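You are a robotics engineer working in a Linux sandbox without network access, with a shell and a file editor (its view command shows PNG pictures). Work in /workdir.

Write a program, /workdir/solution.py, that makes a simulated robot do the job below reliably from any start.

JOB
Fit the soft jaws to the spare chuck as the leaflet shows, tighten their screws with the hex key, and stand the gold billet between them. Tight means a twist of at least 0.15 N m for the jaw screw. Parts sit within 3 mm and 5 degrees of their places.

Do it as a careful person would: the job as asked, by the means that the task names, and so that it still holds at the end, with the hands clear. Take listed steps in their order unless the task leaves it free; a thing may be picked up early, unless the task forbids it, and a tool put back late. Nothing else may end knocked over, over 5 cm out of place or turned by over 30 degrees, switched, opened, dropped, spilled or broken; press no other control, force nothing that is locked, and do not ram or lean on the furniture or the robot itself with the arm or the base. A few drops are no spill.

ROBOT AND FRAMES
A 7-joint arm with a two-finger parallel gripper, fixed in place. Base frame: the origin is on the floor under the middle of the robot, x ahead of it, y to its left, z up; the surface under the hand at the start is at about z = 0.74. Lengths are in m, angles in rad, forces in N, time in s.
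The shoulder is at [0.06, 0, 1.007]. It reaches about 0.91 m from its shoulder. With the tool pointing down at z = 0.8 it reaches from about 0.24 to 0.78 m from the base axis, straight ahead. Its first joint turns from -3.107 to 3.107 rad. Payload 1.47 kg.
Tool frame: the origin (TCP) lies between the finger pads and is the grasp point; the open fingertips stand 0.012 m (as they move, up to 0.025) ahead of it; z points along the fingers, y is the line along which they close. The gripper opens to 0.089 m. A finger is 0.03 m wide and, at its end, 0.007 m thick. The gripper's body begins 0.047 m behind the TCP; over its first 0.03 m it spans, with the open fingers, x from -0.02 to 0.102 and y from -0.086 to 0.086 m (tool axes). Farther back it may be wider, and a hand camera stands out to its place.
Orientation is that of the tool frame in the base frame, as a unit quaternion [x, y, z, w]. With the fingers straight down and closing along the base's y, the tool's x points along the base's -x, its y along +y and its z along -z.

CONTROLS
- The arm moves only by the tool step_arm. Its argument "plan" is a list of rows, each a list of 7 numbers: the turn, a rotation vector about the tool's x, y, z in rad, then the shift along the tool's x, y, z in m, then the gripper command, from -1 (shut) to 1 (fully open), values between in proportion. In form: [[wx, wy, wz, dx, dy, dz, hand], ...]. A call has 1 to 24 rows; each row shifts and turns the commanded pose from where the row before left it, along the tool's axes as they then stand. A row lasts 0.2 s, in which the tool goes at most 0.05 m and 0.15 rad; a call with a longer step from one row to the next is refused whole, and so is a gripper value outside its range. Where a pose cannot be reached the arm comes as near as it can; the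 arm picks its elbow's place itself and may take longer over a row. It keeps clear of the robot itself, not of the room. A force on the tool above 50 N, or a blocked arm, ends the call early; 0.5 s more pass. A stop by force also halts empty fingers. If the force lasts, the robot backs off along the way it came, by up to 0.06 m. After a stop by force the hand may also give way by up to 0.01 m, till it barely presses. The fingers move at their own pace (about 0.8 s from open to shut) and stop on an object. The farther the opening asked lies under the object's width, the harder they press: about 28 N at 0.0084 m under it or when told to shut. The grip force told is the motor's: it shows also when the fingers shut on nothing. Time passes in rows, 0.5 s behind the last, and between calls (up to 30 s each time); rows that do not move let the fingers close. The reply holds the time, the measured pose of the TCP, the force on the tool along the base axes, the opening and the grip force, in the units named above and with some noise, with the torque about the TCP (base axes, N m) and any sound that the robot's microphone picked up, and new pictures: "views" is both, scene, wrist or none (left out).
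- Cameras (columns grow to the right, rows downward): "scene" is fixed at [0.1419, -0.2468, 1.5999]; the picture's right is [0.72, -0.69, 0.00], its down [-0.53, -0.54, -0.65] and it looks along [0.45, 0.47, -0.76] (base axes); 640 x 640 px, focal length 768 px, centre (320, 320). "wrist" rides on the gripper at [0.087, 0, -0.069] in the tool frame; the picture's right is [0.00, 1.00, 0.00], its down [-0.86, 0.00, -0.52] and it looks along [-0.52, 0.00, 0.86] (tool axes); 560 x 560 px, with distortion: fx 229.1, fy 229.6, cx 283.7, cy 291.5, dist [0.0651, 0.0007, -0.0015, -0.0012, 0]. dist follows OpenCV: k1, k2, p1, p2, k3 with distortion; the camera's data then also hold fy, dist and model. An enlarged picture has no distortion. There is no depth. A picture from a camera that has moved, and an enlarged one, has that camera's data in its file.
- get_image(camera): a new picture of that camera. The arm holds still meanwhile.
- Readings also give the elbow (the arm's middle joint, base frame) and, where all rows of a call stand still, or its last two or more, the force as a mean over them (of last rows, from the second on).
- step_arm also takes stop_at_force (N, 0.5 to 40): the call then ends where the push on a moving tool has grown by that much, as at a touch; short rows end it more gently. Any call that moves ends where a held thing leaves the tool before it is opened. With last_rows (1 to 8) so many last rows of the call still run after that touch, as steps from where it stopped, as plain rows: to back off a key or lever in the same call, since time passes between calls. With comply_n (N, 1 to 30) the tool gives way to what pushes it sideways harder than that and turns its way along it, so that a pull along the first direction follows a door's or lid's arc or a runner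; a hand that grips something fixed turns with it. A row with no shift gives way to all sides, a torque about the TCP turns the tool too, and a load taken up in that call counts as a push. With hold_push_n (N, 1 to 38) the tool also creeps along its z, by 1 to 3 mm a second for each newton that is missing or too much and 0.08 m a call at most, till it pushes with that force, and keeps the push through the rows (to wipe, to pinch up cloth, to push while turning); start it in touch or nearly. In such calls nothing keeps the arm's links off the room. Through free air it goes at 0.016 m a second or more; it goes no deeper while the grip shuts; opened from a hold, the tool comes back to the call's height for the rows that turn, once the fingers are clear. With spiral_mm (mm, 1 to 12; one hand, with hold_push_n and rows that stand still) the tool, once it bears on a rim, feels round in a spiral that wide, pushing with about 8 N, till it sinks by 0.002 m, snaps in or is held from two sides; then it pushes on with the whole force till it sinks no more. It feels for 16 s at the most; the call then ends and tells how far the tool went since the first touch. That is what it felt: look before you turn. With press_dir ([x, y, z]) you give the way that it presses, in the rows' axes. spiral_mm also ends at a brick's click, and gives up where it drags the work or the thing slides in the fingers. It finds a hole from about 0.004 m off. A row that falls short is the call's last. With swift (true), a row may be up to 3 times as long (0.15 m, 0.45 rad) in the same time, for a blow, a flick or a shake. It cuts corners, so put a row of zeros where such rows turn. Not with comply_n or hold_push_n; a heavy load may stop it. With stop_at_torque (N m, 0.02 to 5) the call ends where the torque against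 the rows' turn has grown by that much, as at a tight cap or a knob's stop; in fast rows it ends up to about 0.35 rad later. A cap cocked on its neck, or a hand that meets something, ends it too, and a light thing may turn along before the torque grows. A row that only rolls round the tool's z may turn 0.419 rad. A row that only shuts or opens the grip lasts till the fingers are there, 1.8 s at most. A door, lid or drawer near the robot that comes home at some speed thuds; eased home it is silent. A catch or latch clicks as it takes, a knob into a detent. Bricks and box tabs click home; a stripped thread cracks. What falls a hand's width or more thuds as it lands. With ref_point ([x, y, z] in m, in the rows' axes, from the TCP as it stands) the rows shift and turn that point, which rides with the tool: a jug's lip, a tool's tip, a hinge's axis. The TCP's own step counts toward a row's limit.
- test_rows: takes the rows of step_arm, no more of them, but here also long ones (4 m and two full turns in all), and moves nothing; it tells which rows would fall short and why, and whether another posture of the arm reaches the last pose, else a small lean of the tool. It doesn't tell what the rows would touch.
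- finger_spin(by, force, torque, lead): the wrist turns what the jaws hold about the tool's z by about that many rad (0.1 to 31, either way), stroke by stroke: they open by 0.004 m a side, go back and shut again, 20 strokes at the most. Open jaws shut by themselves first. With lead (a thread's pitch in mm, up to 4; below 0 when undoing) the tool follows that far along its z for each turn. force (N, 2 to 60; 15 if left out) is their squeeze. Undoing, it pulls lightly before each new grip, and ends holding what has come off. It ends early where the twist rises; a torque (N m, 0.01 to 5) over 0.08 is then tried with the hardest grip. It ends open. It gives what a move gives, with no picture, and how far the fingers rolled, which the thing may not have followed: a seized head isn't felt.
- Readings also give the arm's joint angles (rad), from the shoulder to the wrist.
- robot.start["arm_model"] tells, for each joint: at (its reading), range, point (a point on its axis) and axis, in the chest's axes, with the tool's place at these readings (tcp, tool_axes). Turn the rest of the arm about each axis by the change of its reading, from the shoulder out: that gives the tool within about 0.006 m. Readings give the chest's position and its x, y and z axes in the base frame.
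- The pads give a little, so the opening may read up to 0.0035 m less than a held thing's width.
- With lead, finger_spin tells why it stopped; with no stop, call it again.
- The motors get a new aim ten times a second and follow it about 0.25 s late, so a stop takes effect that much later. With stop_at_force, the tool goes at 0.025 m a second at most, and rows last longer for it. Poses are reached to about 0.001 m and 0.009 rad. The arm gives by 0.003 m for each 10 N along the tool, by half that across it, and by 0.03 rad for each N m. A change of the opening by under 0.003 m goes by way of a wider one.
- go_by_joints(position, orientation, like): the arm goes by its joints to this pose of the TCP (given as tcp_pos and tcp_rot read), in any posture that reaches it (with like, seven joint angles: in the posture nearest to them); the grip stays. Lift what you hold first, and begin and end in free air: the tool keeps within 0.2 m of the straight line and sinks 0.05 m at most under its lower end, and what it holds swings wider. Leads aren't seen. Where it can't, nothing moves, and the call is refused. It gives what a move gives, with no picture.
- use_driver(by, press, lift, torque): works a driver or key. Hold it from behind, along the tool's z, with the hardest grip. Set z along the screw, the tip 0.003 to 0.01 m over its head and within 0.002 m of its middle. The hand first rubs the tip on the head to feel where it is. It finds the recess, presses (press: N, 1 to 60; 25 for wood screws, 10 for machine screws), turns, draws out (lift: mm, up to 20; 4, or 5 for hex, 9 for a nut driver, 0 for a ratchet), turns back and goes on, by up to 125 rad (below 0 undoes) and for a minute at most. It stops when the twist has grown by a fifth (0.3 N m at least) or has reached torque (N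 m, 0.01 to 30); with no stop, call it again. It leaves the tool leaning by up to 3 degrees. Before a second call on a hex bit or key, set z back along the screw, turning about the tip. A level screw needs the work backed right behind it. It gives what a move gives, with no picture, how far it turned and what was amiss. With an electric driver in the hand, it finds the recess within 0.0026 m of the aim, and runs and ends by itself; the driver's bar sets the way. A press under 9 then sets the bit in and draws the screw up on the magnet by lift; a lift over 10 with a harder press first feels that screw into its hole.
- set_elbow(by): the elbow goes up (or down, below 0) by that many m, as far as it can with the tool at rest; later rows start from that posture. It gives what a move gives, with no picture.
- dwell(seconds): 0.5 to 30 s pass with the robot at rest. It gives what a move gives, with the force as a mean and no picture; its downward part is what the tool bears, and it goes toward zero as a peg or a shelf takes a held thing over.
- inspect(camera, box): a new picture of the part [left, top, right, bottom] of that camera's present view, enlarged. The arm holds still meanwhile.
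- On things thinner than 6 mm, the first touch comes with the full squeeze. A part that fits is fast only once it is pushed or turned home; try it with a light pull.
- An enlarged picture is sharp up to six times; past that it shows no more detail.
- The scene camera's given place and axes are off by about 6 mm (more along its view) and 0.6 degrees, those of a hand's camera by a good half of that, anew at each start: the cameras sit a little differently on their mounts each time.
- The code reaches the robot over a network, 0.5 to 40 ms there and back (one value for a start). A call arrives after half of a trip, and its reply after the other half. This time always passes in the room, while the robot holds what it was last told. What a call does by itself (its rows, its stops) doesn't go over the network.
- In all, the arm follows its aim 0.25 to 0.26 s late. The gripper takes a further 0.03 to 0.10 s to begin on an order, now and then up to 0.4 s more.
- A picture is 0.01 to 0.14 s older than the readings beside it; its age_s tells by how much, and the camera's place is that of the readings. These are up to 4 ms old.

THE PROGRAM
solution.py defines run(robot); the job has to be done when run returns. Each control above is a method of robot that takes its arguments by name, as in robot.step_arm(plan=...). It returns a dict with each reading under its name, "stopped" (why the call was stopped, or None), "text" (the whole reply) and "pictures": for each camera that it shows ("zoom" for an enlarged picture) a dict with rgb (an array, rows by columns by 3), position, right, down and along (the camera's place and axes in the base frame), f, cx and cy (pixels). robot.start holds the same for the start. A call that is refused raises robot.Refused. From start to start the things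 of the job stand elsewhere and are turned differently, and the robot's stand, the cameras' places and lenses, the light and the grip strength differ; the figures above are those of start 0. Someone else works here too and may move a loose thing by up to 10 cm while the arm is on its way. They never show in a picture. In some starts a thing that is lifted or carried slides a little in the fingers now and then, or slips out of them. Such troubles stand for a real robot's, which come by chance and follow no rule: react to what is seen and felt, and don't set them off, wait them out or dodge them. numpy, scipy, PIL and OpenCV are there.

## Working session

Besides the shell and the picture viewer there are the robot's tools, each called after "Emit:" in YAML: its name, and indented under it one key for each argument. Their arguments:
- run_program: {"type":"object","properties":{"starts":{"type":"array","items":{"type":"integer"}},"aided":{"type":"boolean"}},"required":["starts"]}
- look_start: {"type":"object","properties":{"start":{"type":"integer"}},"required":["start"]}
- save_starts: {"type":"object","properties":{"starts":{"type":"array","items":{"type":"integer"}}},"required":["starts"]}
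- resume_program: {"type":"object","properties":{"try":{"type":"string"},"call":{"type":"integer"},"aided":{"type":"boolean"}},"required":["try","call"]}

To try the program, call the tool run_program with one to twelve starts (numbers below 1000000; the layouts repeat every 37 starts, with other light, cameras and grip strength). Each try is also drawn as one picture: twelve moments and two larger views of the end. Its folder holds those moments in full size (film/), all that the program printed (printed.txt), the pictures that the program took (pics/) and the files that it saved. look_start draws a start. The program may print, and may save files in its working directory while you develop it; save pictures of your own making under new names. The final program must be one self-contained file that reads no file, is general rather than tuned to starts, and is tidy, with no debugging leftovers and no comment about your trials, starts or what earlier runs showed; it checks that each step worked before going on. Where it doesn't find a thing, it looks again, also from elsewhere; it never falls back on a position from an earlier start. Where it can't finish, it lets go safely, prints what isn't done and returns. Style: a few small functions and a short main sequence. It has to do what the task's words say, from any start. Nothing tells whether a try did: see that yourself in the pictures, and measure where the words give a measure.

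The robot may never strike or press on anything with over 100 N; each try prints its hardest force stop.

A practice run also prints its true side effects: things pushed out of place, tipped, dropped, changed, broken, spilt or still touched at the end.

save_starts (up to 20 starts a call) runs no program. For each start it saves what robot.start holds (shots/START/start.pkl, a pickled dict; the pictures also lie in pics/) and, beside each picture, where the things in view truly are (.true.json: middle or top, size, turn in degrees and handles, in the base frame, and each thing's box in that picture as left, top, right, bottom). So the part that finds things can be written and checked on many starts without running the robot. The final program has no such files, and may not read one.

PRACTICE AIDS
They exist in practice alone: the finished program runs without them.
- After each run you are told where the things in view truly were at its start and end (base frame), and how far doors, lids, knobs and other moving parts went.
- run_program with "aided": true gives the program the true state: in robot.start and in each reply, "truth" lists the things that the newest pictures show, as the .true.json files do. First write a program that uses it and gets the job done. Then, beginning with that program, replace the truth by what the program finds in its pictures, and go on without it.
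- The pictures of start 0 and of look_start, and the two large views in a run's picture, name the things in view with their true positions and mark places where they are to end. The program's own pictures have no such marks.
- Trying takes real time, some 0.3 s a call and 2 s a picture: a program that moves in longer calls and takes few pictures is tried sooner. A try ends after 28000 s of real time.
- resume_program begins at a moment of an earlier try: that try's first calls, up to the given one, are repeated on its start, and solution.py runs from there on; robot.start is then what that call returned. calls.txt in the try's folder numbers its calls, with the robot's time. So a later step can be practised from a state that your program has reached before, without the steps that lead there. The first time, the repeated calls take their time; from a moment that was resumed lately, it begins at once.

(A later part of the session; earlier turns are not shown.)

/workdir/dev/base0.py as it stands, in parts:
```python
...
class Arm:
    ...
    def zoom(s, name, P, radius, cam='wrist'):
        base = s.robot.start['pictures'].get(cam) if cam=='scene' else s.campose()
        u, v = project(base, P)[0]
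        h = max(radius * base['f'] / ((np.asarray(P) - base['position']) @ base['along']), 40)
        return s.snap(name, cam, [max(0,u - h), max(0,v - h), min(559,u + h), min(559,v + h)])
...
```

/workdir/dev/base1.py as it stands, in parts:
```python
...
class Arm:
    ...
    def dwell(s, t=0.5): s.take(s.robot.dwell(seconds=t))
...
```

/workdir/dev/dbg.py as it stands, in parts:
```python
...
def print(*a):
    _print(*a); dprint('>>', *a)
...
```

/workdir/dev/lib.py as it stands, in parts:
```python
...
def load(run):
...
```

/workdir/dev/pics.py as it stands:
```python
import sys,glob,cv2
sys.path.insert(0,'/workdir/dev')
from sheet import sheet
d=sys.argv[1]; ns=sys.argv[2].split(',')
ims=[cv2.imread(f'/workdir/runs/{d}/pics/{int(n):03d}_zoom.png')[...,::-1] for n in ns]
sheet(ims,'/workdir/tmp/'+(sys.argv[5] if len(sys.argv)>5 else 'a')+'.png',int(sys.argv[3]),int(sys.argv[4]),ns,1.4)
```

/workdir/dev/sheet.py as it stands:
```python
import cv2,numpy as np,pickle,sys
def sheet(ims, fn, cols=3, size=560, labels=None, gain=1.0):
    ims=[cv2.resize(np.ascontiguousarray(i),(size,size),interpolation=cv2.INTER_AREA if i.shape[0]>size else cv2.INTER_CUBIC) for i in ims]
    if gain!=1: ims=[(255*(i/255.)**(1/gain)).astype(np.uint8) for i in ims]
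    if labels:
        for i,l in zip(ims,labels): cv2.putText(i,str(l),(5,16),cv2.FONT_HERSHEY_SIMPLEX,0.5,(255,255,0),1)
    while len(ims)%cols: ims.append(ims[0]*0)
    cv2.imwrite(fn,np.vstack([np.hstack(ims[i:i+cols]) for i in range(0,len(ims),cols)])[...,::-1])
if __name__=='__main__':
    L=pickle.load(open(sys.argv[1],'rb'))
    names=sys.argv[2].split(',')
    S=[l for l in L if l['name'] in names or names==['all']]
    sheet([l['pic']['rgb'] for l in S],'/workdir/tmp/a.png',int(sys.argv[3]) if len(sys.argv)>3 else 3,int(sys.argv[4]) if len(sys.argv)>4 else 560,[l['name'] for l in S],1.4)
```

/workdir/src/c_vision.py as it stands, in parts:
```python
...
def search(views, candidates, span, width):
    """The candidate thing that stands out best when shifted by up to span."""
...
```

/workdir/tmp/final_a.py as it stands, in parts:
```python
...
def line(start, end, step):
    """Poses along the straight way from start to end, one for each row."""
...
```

View /workdir/tmp/s1033b.png

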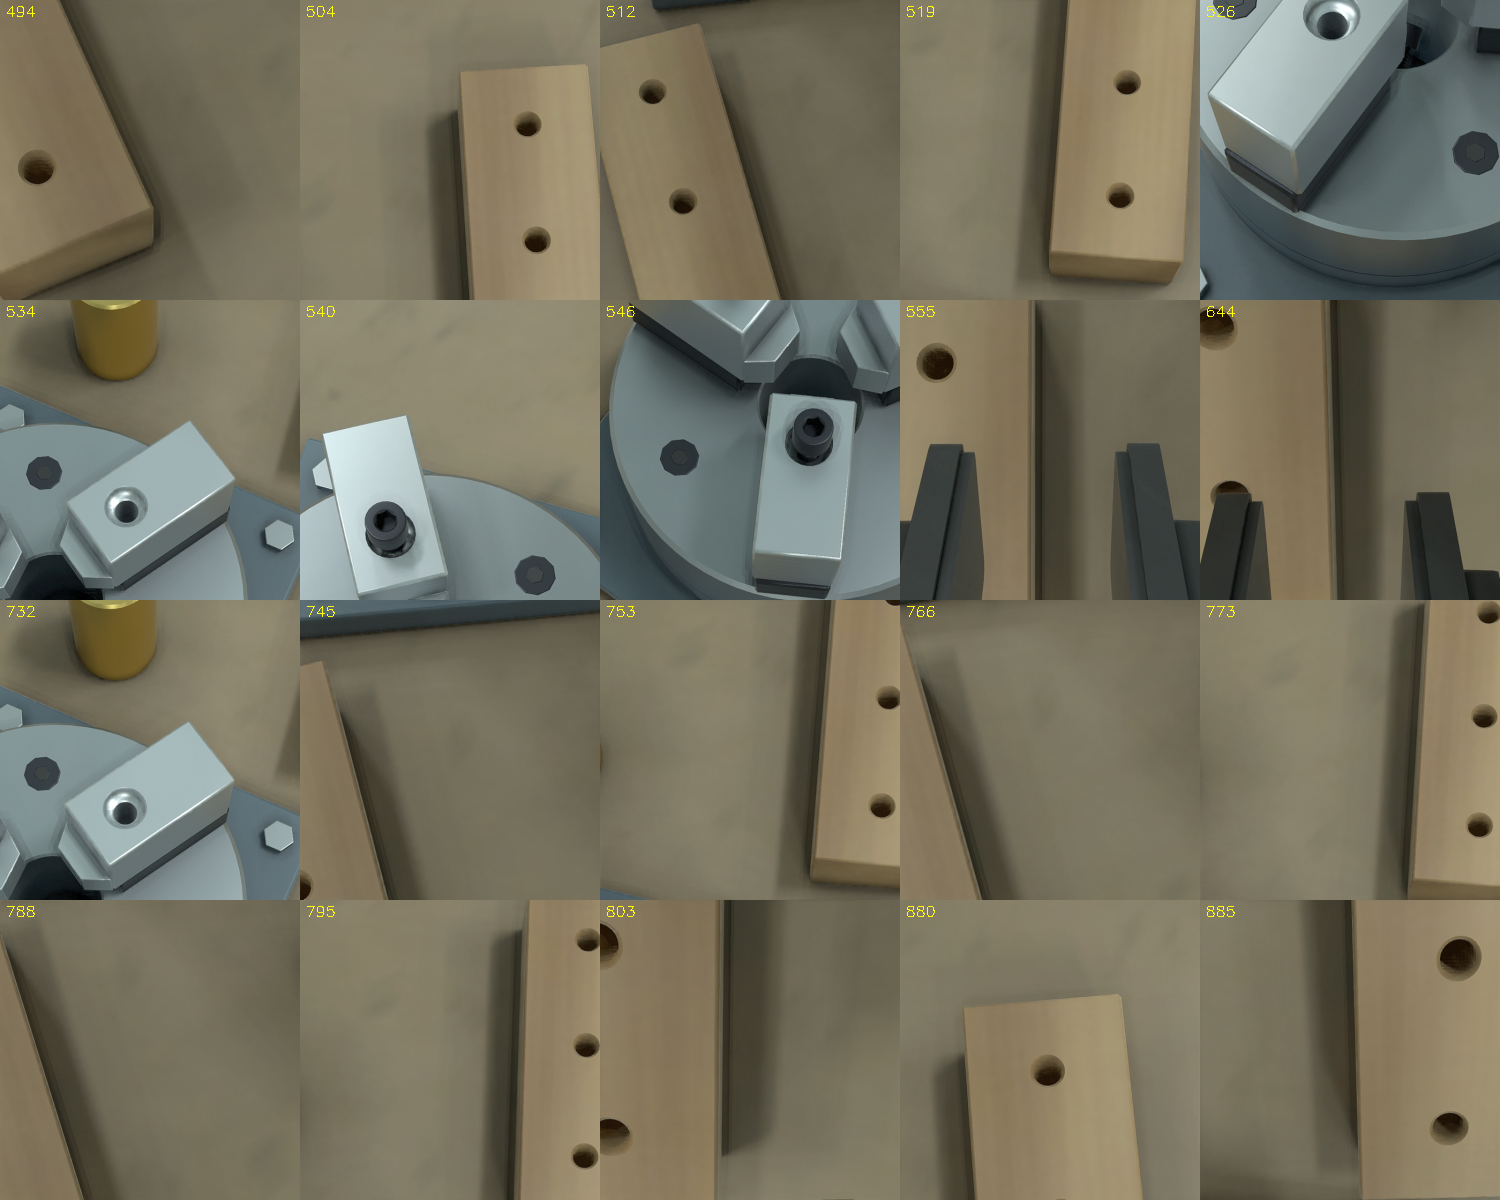

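```bash
cd /workdir; python3 dev/pics.py 042_start1002 669,695,709,724,740,745,750,755,761,766,788,794,800,809,817,823,847,855,865,867,872,876,888,903,918 5 300 s1002a;  python3 dev/pics.py 042_start1034 498,502,524,526,536,539,542,547,554,561,588,592,623,634,641,654,661,673,681,686 5 300 s1034a
```

```text
(no output)
```

View /workdir/tmp/s1002a.png

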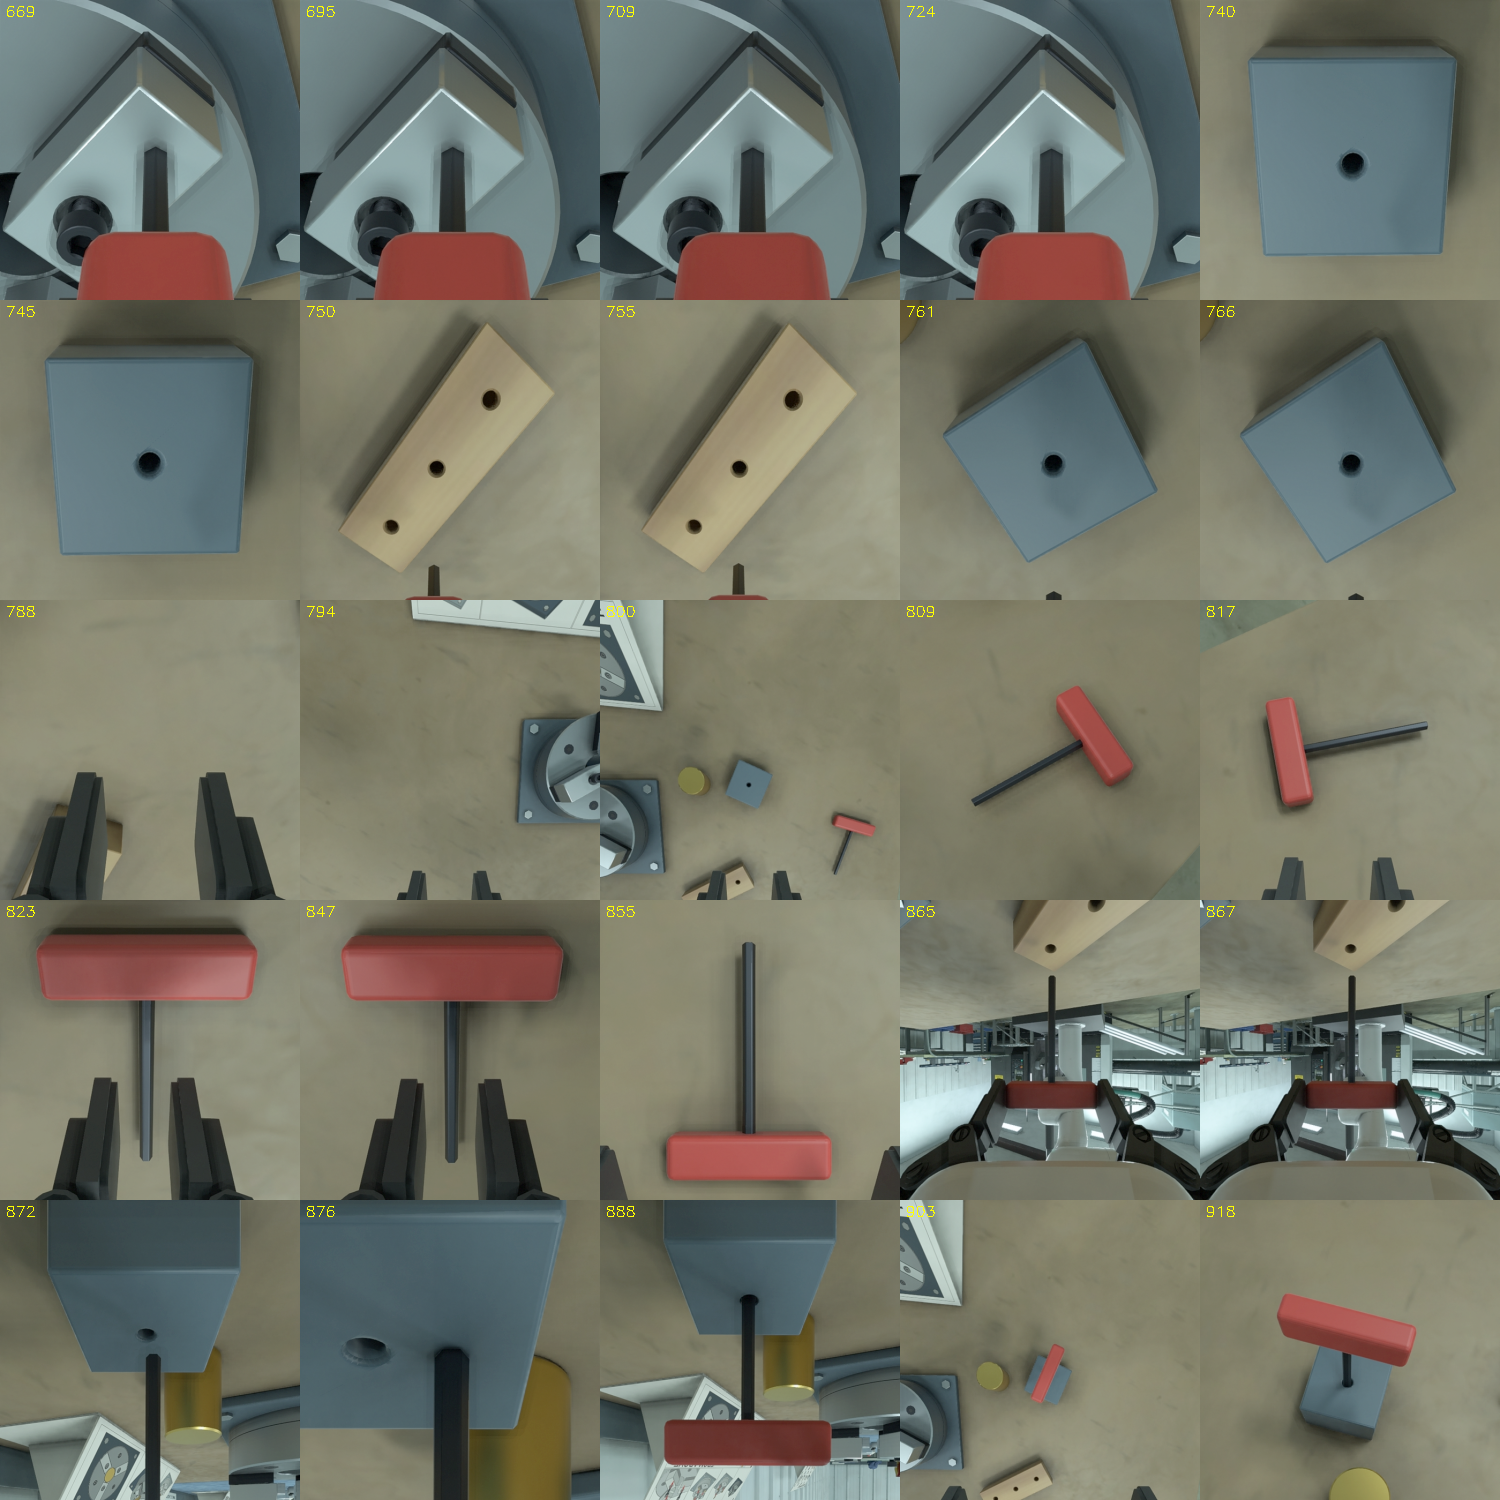

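View /workdir/tmp/s1034a.png

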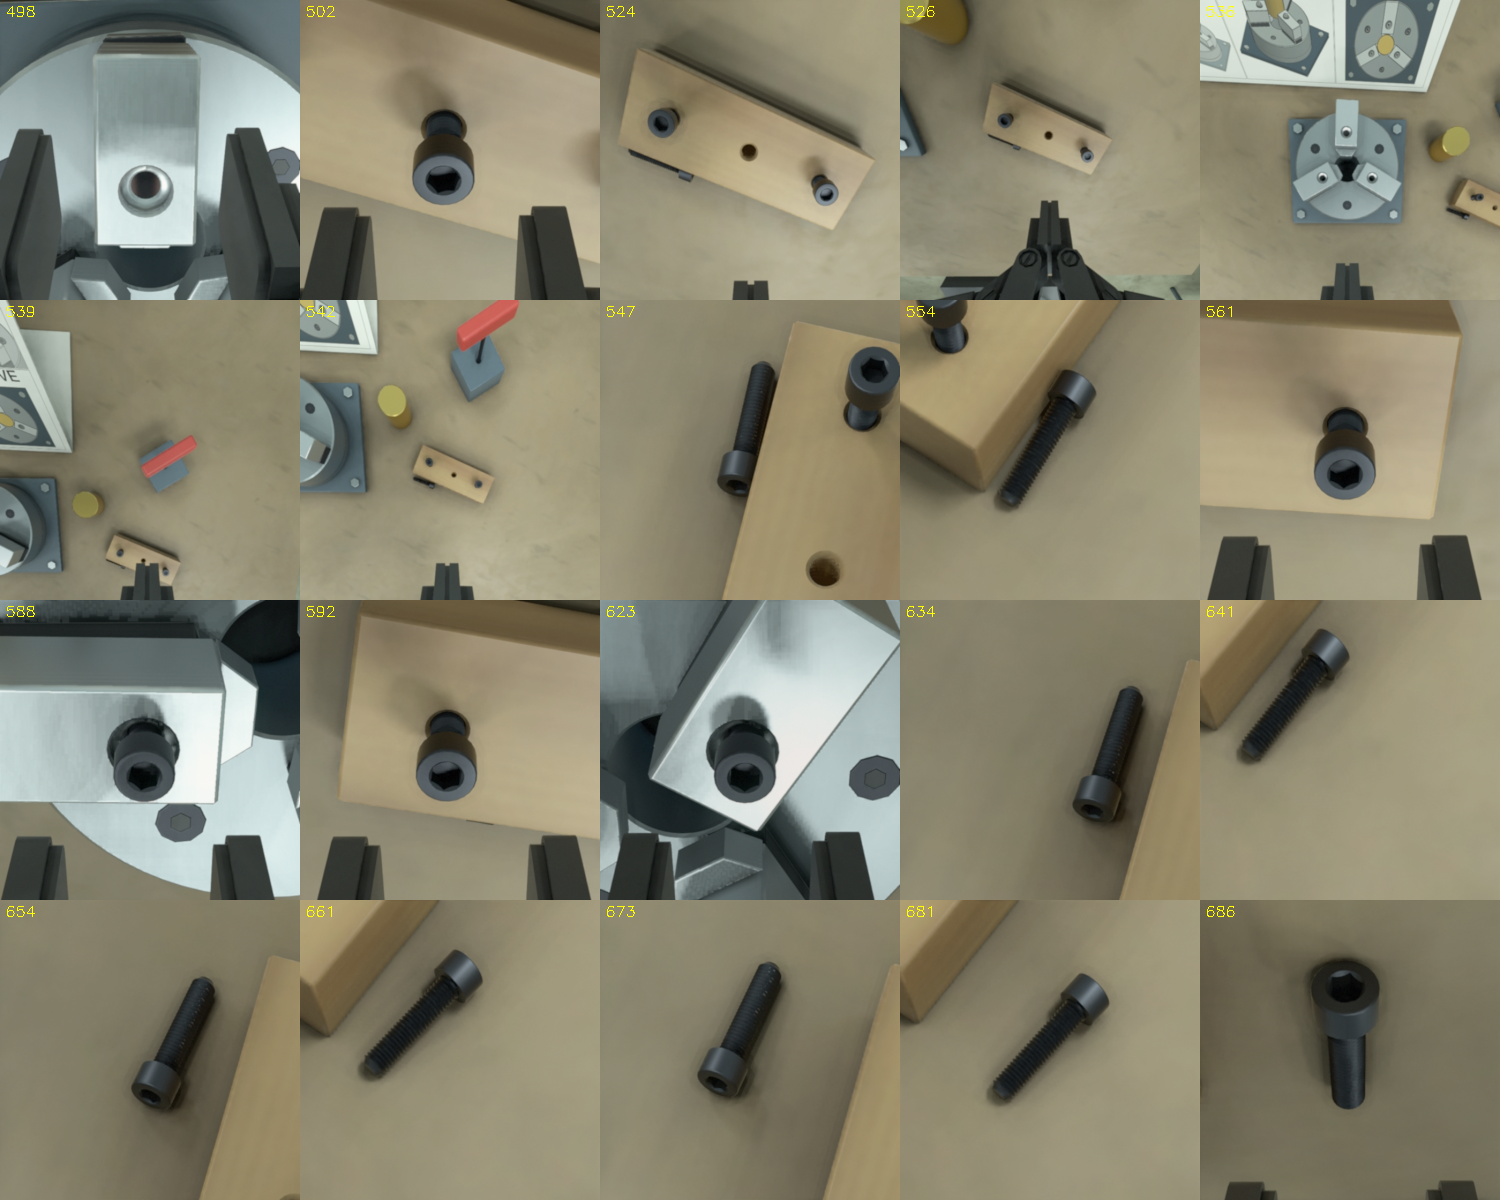

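```bash
cd /workdir; cat runs/042_start1002/pics/724_zoom.json; echo; cat runs/042_start1002/pics/750_zoom.json; echo; python3 - <<'E'
import json,glob,numpy as np
d='runs/042_start1002'
ns=sorted(int(f.split('/')[-1].split('_')[0]) for f in glob.glob(d+'/pics/*zoom.json'))
calls=[l.split() for l in open(d+'/calls.txt')]
ins=[c for c in calls if c[3]=='inspect']
for n,c in zip(ns,ins):
    if 360<n<790:
        j=json.load(open(f'{d}/pics/{n:03d}_zoom.json')); print(n,c[0],c[1],np.round(j['position'],4))
m=dict(zip(ns,ins))
a,b=int(m[669][0]),int(m[745][0])
print(' | '.join(f'{c[0]} {c[1]} {c[3][:4]}' for c in calls[a-1:b]))
E
```

```text
{"position": [0.5216, 0.1519, 1.0199], "right": [0.3068, 0.9516, 0.0189], "down": [0.8112, -0.2719, 0.5179], "along": [0.4979, -0.1435, -0.8553], "f": 1399.1, "cx": 284.0, "cy": 379.4, "age_s": 0.033}
{"position": [0.5619, -0.161, 0.983], "right": [-0.4019, -0.9155, 0.0173], "down": [-0.7767, 0.3508, 0.5231], "along": [-0.485, 0.1968, -0.8521], "f": 682.6, "cx": 249.8, "cy": 533.2, "age_s": 0.037}
362 323 382.4 [0.7049 0.1041 0.9934]
366 327 388.5 [ 0.755  -0.1287  0.9647]
388 348 412.2 [0.5224 0.1514 1.0207]
406 364 444.0 [0.5231 0.1524 1.021 ]
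429 386 480.5 [0.5214 0.1532 1.0208]
452 407 516.0 [0.5222 0.1539 1.0207]
477 431 553.6 [0.5243 0.1532 1.0217]
502 455 591.3 [0.5231 0.1531 1.0213]
527 479 629.4 [0.5242 0.1532 1.0211]
543 494 660.9 [0.5233 0.1529 1.0207]
568 518 699.4 [0.5234 0.1545 1.0205]
581 530 716.6 [0.5254 0.1547 1.021 ]
598 546 748.7 [0.5241 0.1553 1.0211]
619 566 783.4 [0.5236 0.1544 1.0208]
643 590 821.2 [0.5229 0.1532 1.0222]
669 615 860.1 [0.5235 0.1549 1.0205]
695 640 899.3 [0.5222 0.1547 1.0198]
709 653 929.6 [0.5206 0.152  1.0192]
724 668 961.5 [0.5216 0.1519 1.0199]
740 683 996.4 [ 0.7355 -0.1596  0.9916]
745 688 1001.1 [ 0.737  -0.1577  0.9927]
750 693 1008.2 [ 0.5619 -0.161   0.983 ]
755 698 1013.7 [ 0.5609 -0.1629  0.9834]
761 703 1020.3 [ 0.7585 -0.1733  0.9898]
766 708 1025.3 [ 0.7586 -0.1754  0.9897]
788 730 1047.7 [ 0.6904 -0.3604  0.9601]
615 860.1 insp | 616 861.0 step | 617 862.1 step | 618 862.9 step | 619 863.6 step | 620 864.3 step | 621 865.0 step | 622 865.7 step | 623 866.4 step | 624 867.1 step | 625 867.9 step | 626 868.6 step | 627 869.3 step | 628 870.0 step | 629 870.7 step | 630 871.4 step | 631 873.5 step | 632 878.9 step | 633 884.0 step | 634 885.7 step | 635 886.7 set_ | 636 892.0 step | 637 896.3 step | 638 898.2 step | 639 899.2 dwel | 640 899.3 insp | 641 900.2 step | 642 901.5 step | 643 902.2 step | 644 902.9 step | 645 905.0 step | 646 910.3 step | 647 915.4 step | 648 917.1 step | 649 922.5 step | 650 926.9 step | 651 928.6 step | 652 929.6 dwel | 653 929.6 insp | 654 930.5 step | 655 931.6 step | 656 932.4 step | 657 933.1 step | 658 933.8 step | 659 934.5 step | 660 937.0 step | 661 942.3 step | 662 947.4 step | 663 949.1 step | 664 954.5 step | 665 958.8 step | 666 960.5 step | 667 961.5 dwel | 668 961.5 insp | 669 962.4 step | 670 963.5 step | 671 964.2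 step | 672 965.0 step | 673 967.0 step | 674 972.3 step | 675 977.4 step | 676 979.1 step | 677 980.3 set_ | 678 985.6 step | 679 990.0 step | 680 991.9 step | 681 995.4 step | 682 996.4 dwel | 683 996.4 insp | 684 997.4 step | 685 999.1 step | 686 1000.1 step | 687 1001.1 dwel | 688 1001.1 insp
```

```bash
cd /workdir; python3 - <<'E'
import json,glob,numpy as np,cv2,sys
sys.path.insert(0,'dev')
from sheet import sheet
d='runs/042_start1002'
ims=[];ns=[388,406,527,669,724,750,755,761]
for n in ns:
    j=json.load(open(f'{d}/pics/{n:03d}_zoom.json')); im=cv2.imread(f'{d}/pics/{n:03d}_zoom.png')[...,::-1]
    s=1400/j['f']
    M=np.array([[s,0,200-s*j['cx']],[0,s,250-s*j['cy']]])
    w=cv2.warpAffine(im,M,(400,400))
    for y in range(0,400,20): cv2.line(w,(0,y),(10,y),(255,255,0))
    ims.append(w)
sheet(ims,'tmp/s1002b.png',4,400,ns,1.4)
E
```

```text
(no output)
```

View /workdir/tmp/s1002b.png

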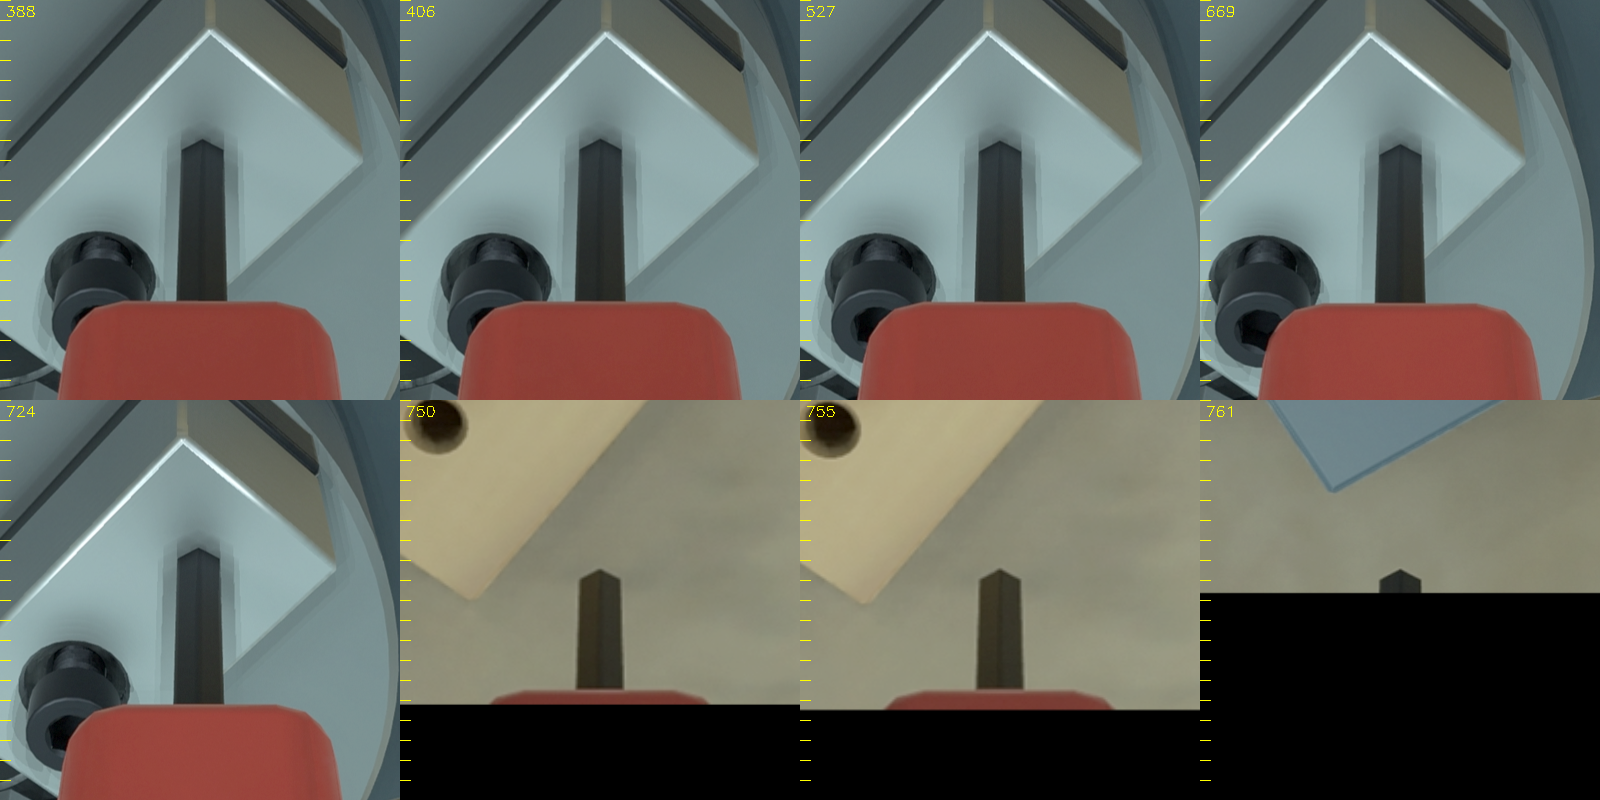

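```bash
cd /workdir; cat > solution.py <<'E'
def run(robot):
    s=robot.start
    print(s['text'][:900])
    r=robot.get_image(camera='wrist')
    print([(t['name'],t['centre']) for t in r.get('truth') or []])
    for k in range(3):
        r=robot.step_arm(plan=[[0,0,0,0,0,0.002,-1]]*2,stop_at_force=4)
        print(r['tcp_pos'],r['contact_force'],r['stopped'],r['finger_gap'])
E
```

```text
(no output)
```

Emit:
resume_program:
  try: "042_start1002"
  call: 680
  aided: true

```text
start 1002: the program ran to its end; ended at 995 s after 4 calls; force stops 0; side effects: jaw key is still touched; picture: runs/043_start1002/film.png
truly, at the start (base frame, m): brass drive key middle [0.504, 0.186, 0.749], turned -40.0 degrees; soft jaw middle [0.735, 0.214, 0.755], turned 10.0 degrees; brass drive key middle [0.466, 0.228, 0.749], turned -1.0 degrees; soft jaw middle [0.718, 0.323, 0.755], turned 11.0 degrees; brass drive key middle [0.652, 0.284, 0.749], turned 29.0 degrees; soft jaw middle [0.641, 0.405, 0.755], turned -179.0 degrees; anodized setting billet middle [0.726, -0.112, 0.77], turned 40.0 degrees; jaw screw middle [0.494, -0.105, 0.767], turned -62.0 degrees; jaw screw middle [0.515, -0.145, 0.767], turned -62.0 degrees; jaw screw middle [0.537, -0.186, 0.767], turned -62.0 degrees; screw rack middle [0.515, -0.145, 0.754], turned -62.0 degrees; red-handled hex key middle [0.721, -0.207, 0.804], turned -113.0 degrees
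truly, at the end (base frame, m): soft jaw middle [0.686, 0.07, 0.835], turned 0.0 degrees; soft jaw middle [0.616, 0.11, 0.835], turned 120.0 degrees; soft jaw middle [0.617, 0.03, 0.835], turned -120.0 degrees; anodized setting billet middle [0.726, -0.112, 0.77], turned 40.0 degrees; jaw screw middle [0.62, 0.105, 0.84], turned -43.0 degrees; jaw screw middle [0.62, 0.036, 0.832], turned -58.0 degrees; jaw screw middle [0.68, 0.07, 0.832], turned -43.0 degrees; red-handled hex key middle [0.61, 0.127, 0.908], turned -19.0 degrees; screw rack middle [0.515, -0.145, 0.754], turned -62.0 degrees; leaflet middle [0.965, 0.15, 0.873], turned -95.0 degrees; key holder middle [0.721, -0.207, 0.76], turned -113.0 degrees
t: 991.9
tcp_pos: [0.6056, 0.1276, 0.9623]
tcp_rot: [0.159, 0.987, 0.019, 0.016]
contact_force: [0.3, 0.0, -1.2]
moment: [0.0, 0.0, 0.02]
finger_gap: 0.0176
grip_force: 28.0
joint angles: [-0.047, 0.284, 0.305, 1.719, -0.072, 1.108, -2.546]
elbow: [0.1936, 0.0099, 1.2741]
joints allow a turn about the tool's z of: [5.76, -0.524]
chest position: [0.0002, -0.0001, 1.007]
chest axes: [[1.0, 0.0, -0.0001], [0.0, 1.0, 0.0], [0.0001, 0.0, 1.0]]
[('brass drive key', [0.608, 0.125, 0.821]), ('soft jaw', [0.686, 0.07, 0.835]), ('brass drive key', [0.609, 0.016, 0.821]), ('soft jaw', [0.616, 0.11, 0.835]), ('brass drive key', [0.703, 0.07, 0.821]), ('soft jaw', [0.617, 0.03, 0.835]), ('anodized setting billet', [0.726, -0.112, 0.77]), ('jaw screw', [0.62, 0.105, 0.84]), ('jaw screw', [0.62, 0.036, 0.832]), ('jaw screw', [0.68, 0.07, 0.832]), ('red-handled hex key', [0.609, 0.128, 0.918]), ('screw rack', [0.515, -0.145, 0.754]), ('leaflet', [0.965, 0.15, 0.873]), ('key holder', [0.721, -0.207, 0.76])]
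[0.606, 0.1275, 0.9584] [-0.6, 0.1, -1.0] None 0.0176
[0.6056, 0.1262, 0.9545] [0.7, -0.1, -0.8] None 0.0176
[0.6067, 0.1266, 0.9518] [-0.7, 0.6, 2.2] None 0.0176
```

```bash
cd /workdir; cat > solution.py <<'E'
def show(r):
    print(r['t'],r['tcp_pos'],r['tcp_rot'],r['contact_force'],r['joint angles'],r.get('stopped'))
def run(robot):
    show(robot.start)
    r=robot.set_elbow(by=0.3); show(r); print(r['text'][-300:])
    show(robot.dwell(seconds=0.5))
    show(robot.step_arm(plan=[[0,0,0,0,0,0,-1]]))
    show(robot.step_arm(plan=[[0,0,0,0,0,-0.02,-1]]))
    for by in (-0.1,0.3,-0.2,0.3):
        show(robot.set_elbow(by=by))
        show(robot.dwell(seconds=0.5))
        show(robot.step_arm(plan=[[0,0,0,0,0,0,-1]]))
E
```

```text
(no output)
```

Emit:
resume_program:
  try: "042_start1002"
  call: 676

```text
start 1002: the program ran to its end; ended at 998 s after 16 calls; force stops 0; side effects: jaw key is still touched; picture: runs/044_start1002/film.png
truly, at the start (base frame, m): brass drive key middle [0.504, 0.186, 0.749], turned -40.0 degrees; soft jaw middle [0.735, 0.214, 0.755], turned 10.0 degrees; brass drive key middle [0.466, 0.228, 0.749], turned -1.0 degrees; soft jaw middle [0.718, 0.323, 0.755], turned 11.0 degrees; brass drive key middle [0.652, 0.284, 0.749], turned 29.0 degrees; soft jaw middle [0.641, 0.405, 0.755], turned -179.0 degrees; anodized setting billet middle [0.726, -0.112, 0.77], turned 40.0 degrees; jaw screw middle [0.494, -0.105, 0.767], turned -62.0 degrees; jaw screw middle [0.515, -0.145, 0.767], turned -62.0 degrees; jaw screw middle [0.537, -0.186, 0.767], turned -62.0 degrees; screw rack middle [0.515, -0.145, 0.754], turned -62.0 degrees; red-handled hex key middle [0.721, -0.207, 0.804], turned -113.0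 degrees
truly, at the end (base frame, m): soft jaw middle [0.686, 0.07, 0.835], turned 0.0 degrees; soft jaw middle [0.616, 0.11, 0.835], turned 120.0 degrees; soft jaw middle [0.617, 0.03, 0.835], turned -120.0 degrees; anodized setting billet middle [0.726, -0.112, 0.77], turned 40.0 degrees; jaw screw middle [0.62, 0.105, 0.84], turned -43.0 degrees; jaw screw middle [0.62, 0.036, 0.832], turned -58.0 degrees; jaw screw middle [0.68, 0.07, 0.832], turned -44.0 degrees; red-handled hex key middle [0.682, 0.07, 0.943], turned 39.0 degrees; leaflet middle [0.965, 0.15, 0.873], turned -95.0 degrees; screw rack middle [0.515, -0.145, 0.754], turned -62.0 degrees; key holder middle [0.721, -0.207, 0.76], turned -113.0 degrees
.2] [0.536, 0.653, -0.654, 1.292, 0.408, 1.349, 2.339] None
980.3 [0.6785, 0.0673, 0.9512] [-0.337, 0.941, 0.014, -0.008] [5.7, -0.3, -24.0] [0.515, 0.642, -0.618, 1.295, 0.386, 1.342, 2.349] None
er_gap: 0.0176
grip_force: 27.3
joint angles: [0.515, 0.642, -0.618, 1.295, 0.386, 1.342, 2.349]
elbow: [0.2551, 0.0791, 1.2173]
out of reach, approached as far as the arm can: row 1
chest position: [0.0005, 0.0002, 1.007]
chest axes: [[1.0, 0.0, -0.0007], [0.0, 1.0, -0.0001], [0.0007, 0.0001, 1.0]]
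981.3 [0.6784, 0.0672, 0.9513] [-0.337, 0.941, 0.014, -0.008] [5.2, -1.5, -24.0] [0.515, 0.642, -0.618, 1.295, 0.386, 1.342, 2.351] None
982.0 [0.6783, 0.0672, 0.9514] [-0.336, 0.942, 0.014, -0.008] [5.8, 0.3, -23.0] [0.515, 0.641, -0.618, 1.295, 0.386, 1.342, 2.351] None
982.7 [0.6793, 0.0667, 0.9876] [-0.334, 0.942, 0.017, -0.005] [0.1, 0.9, -4.1] [0.49, 0.632, -0.62, 1.199, 0.382, 1.438, 2.367] None
984.4 [0.6796, 0.0673, 0.9916] [-0.336, 0.942, 0.016, -0.001] [-1.2, -0.5, -1.3] [0.782, 1.192, -1.716, 1.127, 1.3, 1.878, 2.047] None
985.4 [0.6795, 0.0671, 0.9915] [-0.336, 0.942, 0.016, -0.001] [0.0, -0.1, 0.1] [0.782, 1.19, -1.714, 1.127, 1.299, 1.876, 2.047] None
986.1 [0.6795, 0.067, 0.9915] [-0.336, 0.942, 0.016, -0.001] [-1.3, 0.2, -0.7] [0.782, 1.19, -1.714, 1.127, 1.299, 1.876, 2.047] None
988.0 [0.6795, 0.0668, 0.9916] [-0.336, 0.942, 0.016, -0.001] [-0.3, -1.3, -0.9] [0.347, 0.578, -0.382, 1.21, 0.237, 1.403, 2.438] None
989.0 [0.6794, 0.0668, 0.9917] [-0.336, 0.942, 0.016, 0.0] [0.4, -0.6, -0.8] [0.349, 0.578, -0.384, 1.21, 0.239, 1.403, 2.436] None
989.8 [0.6794, 0.0668, 0.9916] [-0.336, 0.942, 0.016, 0.0] [-0.7, 0.2, 0.3] [0.349, 0.578, -0.384, 1.21, 0.239, 1.403, 2.436] None
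992.1 [0.6793, 0.0673, 0.9914] [-0.337, 0.941, 0.015, -0.001] [0.8, -0.5, -1.5] [0.621, 1.541, -2.29, 1.134, 1.92, 2.248, 2.058] None
993.1 [0.6794, 0.0665, 0.9917] [-0.336, 0.942, 0.016, 0.0] [0.3, -0.3, -0.4] [0.621, 1.539, -2.288, 1.134, 1.916, 2.246, 2.058] None
993.9 [0.6794, 0.0664, 0.9916] [-0.336, 0.942, 0.016, 0.0] [-0.5, -0.7, -1.6] [0.621, 1.539, -2.288, 1.136, 1.916, 2.246, 2.058] None
996.2 [0.6802, 0.0672, 0.9925] [-0.336, 0.942, 0.015, 0.0] [-0.3, 0.2, -0.8] [0.382, 0.588, -0.438, 1.204, 0.269, 1.408, 2.421] None
997.2 [0.6802, 0.0667, 0.9914] [-0.336, 0.942, 0.016, 0.0] [-0.6, 0.3, -0.7] [0.384, 0.59, -0.44, 1.204, 0.272, 1.41, 2.421] None
997.9 [0.6802, 0.0667, 0.9915] [-0.336, 0.942, 0.016, 0.0] [-0.3, 0.3, -0.9] [0.384, 0.59, -0.44, 1.204, 0.272, 1.41, 2.421] None
```

```bash
cd /workdir; cp tmp/final_a.py solution.py
```

```text
(no output)
```

```bash
cd /workdir; ls -d runs/038*; grep -n -B2 -A2 "torque" runs/038_start*/dbg.txt | head -20 | cut -c1-220; python3 - <<'E'
import glob,re
rows=[]
for f in sorted(glob.glob('runs/03[68]_start*/dbg.txt')):
    L=open(f).read().split('\n')
    for i,l in enumerate(L):
        if ' twist ' in l and ' twist ' not in L[i+1]:
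            m=re.search(r'twist \[\s*(\S+)\s+(\S+)\s+(\S+?)\s*\] F \[(.*?)\] M \[(.*?)\]',l)
            M=[float(x) for x in m.group(5).split(',')]
            if abs(M[2])>0.06: rows.append((f.split('/')[1],l.split()[0],m.group(3),M[2]))
print(len(rows)); print([(r[2],r[3]) for r in rows])
E
sed -n '/ head /,$p' runs/038_start76/dbg.txt | sed -n 14,34p | cut -c1-200
```

```text
runs/038_start68
runs/038_start75
runs/038_start76
runs/038_start77
runs/038_start79
runs/038_start80
runs/038_start81
runs/038_start82
runs/038_start84
runs/038_start86
runs/038_start68/dbg.txt-163-1050 t1482     head [ 0.4  0.7 -8. ] F [0.5, 1.2, 0.0] M [0.03, -0.03, 0.04] J3 0.5
runs/038_start68/dbg.txt-164-1051 t1488     twist [-0.3 -0.3 -8.2] F [-1.5, 0.8, 4.8] M [0.01, 0.1, 0.01] J3 0.1
runs/038_start68/dbg.txt:165:   [1052 t=1491.9 step_arm] stopped in row 18: the torque grew by the amount asked; the commanded pose is now the measured one  p [0.6199, 0.2543, 0.951] gap 0.0176 J [ 0.6  0.5 -0.2  1.4  0.
runs/038_start68/dbg.txt-166-1052 t1492     twist [ -0.9   0.9 -12.3] F [-0.3, 0.4, -0.1] M [0.06, 0.01, 0.03] J3 -0.2
runs/038_start68/dbg.txt-167-1058 t1506   tip [ -2.1  -0.2 101.9] change [-0.2 -0.6  0. ] pitch 0.9 err [ 0.9 -0.8  0.2 -0.3] screws [(840, -109.0), (832, -106.0), (840, -88.0)]
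--
runs/038_start68/dbg.txt-199-1218 t1798   tip [-6.8 -0.8 99.4] change [-1.9 -0.4 -0. ] pitch 2.1 err [ 1.9 -0.3  0.2 -0.1] screws [(840, -109.0), (832, -106.0), (832, -90.0)]
runs/038_start68/dbg.txt-200-1225 t1806     head [ 0.4 -0.2 -8.6] F [-1.0, -0.5, -0.4] M [-0.01, 0.0, 0.03] J3 0.4
runs/038_start68/dbg.txt:201:   [1226 t=1808.4 step_arm] stopped in row 12: the torque grew by the amount asked; the commanded pose is now the measured one  p [0.6802, 0.2225, 0.9486] gap 0.0176 J [ 0.2  0.7  0.3  1.1 -0
runs/038_start68/dbg.txt-202-1226 t1808     twist [ -0.2  -0.7 -12.3] F [0.2, -0.2, 1.5] M [0.05, 0.01, 0.01] J3 0.3
runs/038_start68/dbg.txt-203-1231 t1816   tip [-6.4 -0.9 99.2] change [ 0.4 -0.1  0. ] pitch 1.9 err [ 2.1 -0.4  0.2 -0.1] screws [(840, -109.0), (832, -106.0), (832, -103.0)]
--
runs/038_start68/dbg.txt-235-1370 t2068     head [ 0.5 -0.4 -7.6] F [0.2, -0.4, 0.1] M [-0.08, 0.07, 0.03] J3 0.4
runs/038_start68/dbg.txt-236-1371 t2074     twist [ -1.    0.4 -11.9] F [-3.2, -1.0, 5.1] M [-0.07, 0.21, 0.03] J3 0.0
runs/038_start68/dbg.txt:237:   [1372 t=2078.5 step_arm] stopped in row 19: the torque grew by the amount asked; the commanded pose is now the measured one  p [0.6196, 0.1831, 0.9527] gap 0.0176 J [ 0.5  0.4 -0.3  1.5  0
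runs/038_start68/dbg.txt-238-1372 t2078     twist [  0.6   0.6 -12.2] F [-0.6, 0.8, 0.9] M [0.08, -0.01, 0.01] J3 -0.3
runs/038_start68/dbg.txt-239-1376 t2087 see screw rack moved [-0.5  0.3] 0.0 share 0.88 err [-0.4  0.7  0.2  0.4]
--
runs/038_start75/dbg.txt-76-386 t578     head [ 0.4  0.3 -7.8] F [0.5, -0.2, -0.2] M [0.02, -0.02, 0.01] J3 0.5
runs/038_start75/dbg.txt-77-387 t584     twist [ 0.6 -0.  -8.4] F [-0.8, -0.1, 4.2] M [-0.03, 0.12, 0.02] J3 0.1
15
[('-7.7', 0.23), ('-12.2', 0.25), ('-9.3', 0.07), ('-12.2', 0.14), ('-11.9', 0.12), ('-11.9', 0.24), ('-8.8', 0.07), ('-12.', 0.17), ('-12.2', 0.19), ('-12.1', 0.23), ('-11.2', 0.07), ('-12.2', 0.11), ('-12.2', 0.07), ('-6.7', 0.07), ('-12.3', 0.17)]
614 t849     twist [-0.   0.1 -4.6] F [-2.1, -0.5, 5.2] M [-0.12, 0.19, 0.02] J3 0.0
615 t854     twist [ 0.3 -0.6 -8.5] F [-0.7, -1.2, 4.2] M [-0.18, 0.11, -0.03] J3 -0.4
621 t868   tip [ -3.   -0.  102.1] change [-0.3  0.2 -0. ] pitch 1.1 err [ 0.5  0.1 -0.1 -0.4] screws [(840, -90.0), (836, -93.0), (840, -54.0)]
637 t882     head [ 0.2 -0.1 -5.3] F [-0.2, -1.3, -1.0] M [-0.05, -0.08, -0.01] J3 0.4
638 t888     twist [-0.6 -0.1 -8.9] F [0.1, -1.9, 3.9] M [-0.13, -0.02, 0.04] J3 0.0
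639 t893     twist [ 0.1 -0.1 -9.3] F [0.4, -0.1, 6.1] M [0.01, -0.05, 0.01] J3 -0.3
645 t907   tip [ -3.2  -0.4 102.2] change [0.2 0.3 0. ] pitch 0.9 err [ 0.9  0.1 -0.1  0.4] screws [(840, -90.0), (835, -31.0), (840, -54.0)]
658 t918     head [-0.  -0.1 -6.1] F [0.9, -0.5, -0.8] M [-0.01, 0.02, 0.05] J3 0.5
659 t923     twist [-0.4 -0.3 -6.7] F [-1.7, 0.6, 5.6] M [-0.01, 0.23, 0.04] J3 0.1
660 t928     twist [ 0.3 -0.8 -6.8] F [-1.8, 0.6, 5.5] M [0.0, 0.16, -0.02] J3 -0.3
666 t942   tip [ -2.9   0.1 109.1] change [0.2 0.3 0. ] pitch 0.6 err [ 1.  -0.  -0.1 -0.5] screws [(840, -90.0), (834, 47.0), (840, -54.0)]
673 t949     head [ 0.6  0.1 -7. ] F [-0.4, 0.6, 0.6] M [0.01, -0.05, -0.02] J3 0.5
674 t954     twist [-0.5 -0.7 -7.3] F [-1.1, 0.2, 5.2] M [-0.05, 0.12, 0.03] J3 0.1
675 t959     twist [  0.5   0.  -11.4] F [-1.1, 1.1, 5.5] M [0.08, 0.04, 0.01] J3 -0.3
681 t974   tip [ -3.    0.7 109. ] change [-0.1  0.7 -0. ] pitch 0.7 err [ 1.   0.4 -0.1 -0.3] screws [(840, -90.0), (833, 149.0), (840, -54.0)]
686 t979     head [ 0.3  0.2 -7.9] F [0.3, 0.5, 0.0] M [0.08, -0.11, 0.0] J3 0.5
687 t984     twist [-0.6 -1.1 -8.4] F [-0.3, 0.2, 4.7] M [0.01, 0.11, -0.05] J3 0.1
   [688 t=989.2 step_arm] stopped in row 20: the torque grew by the amount asked; the commanded pose is now the measured one  p [0.6194, 0.2019, 0.958] gap 0.0181 J [ 0.5  0.4 -0.2  1.5  0.1  1.2  2.1
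688 t989     twist [ -0.4   0.2 -12. ] F [1.0, 0.3, 0.4] M [0.04, -0.04, -0.01] J3 -0.2
694 t1003   tip [ -2.7   0.1 114.3] change [ 0.4 -0.6  0. ] pitch 0.5 err [ 0.3  0.3 -0.1  0.5] screws [(840, -90.0), (832, -67.0), (840, -54.0)]
710 t1016     head [ 0.5 -0.1 -0.9] F [0.9, 0.8, 0.0] M [0.08, -0.13, -0.03] J3 0.4
```

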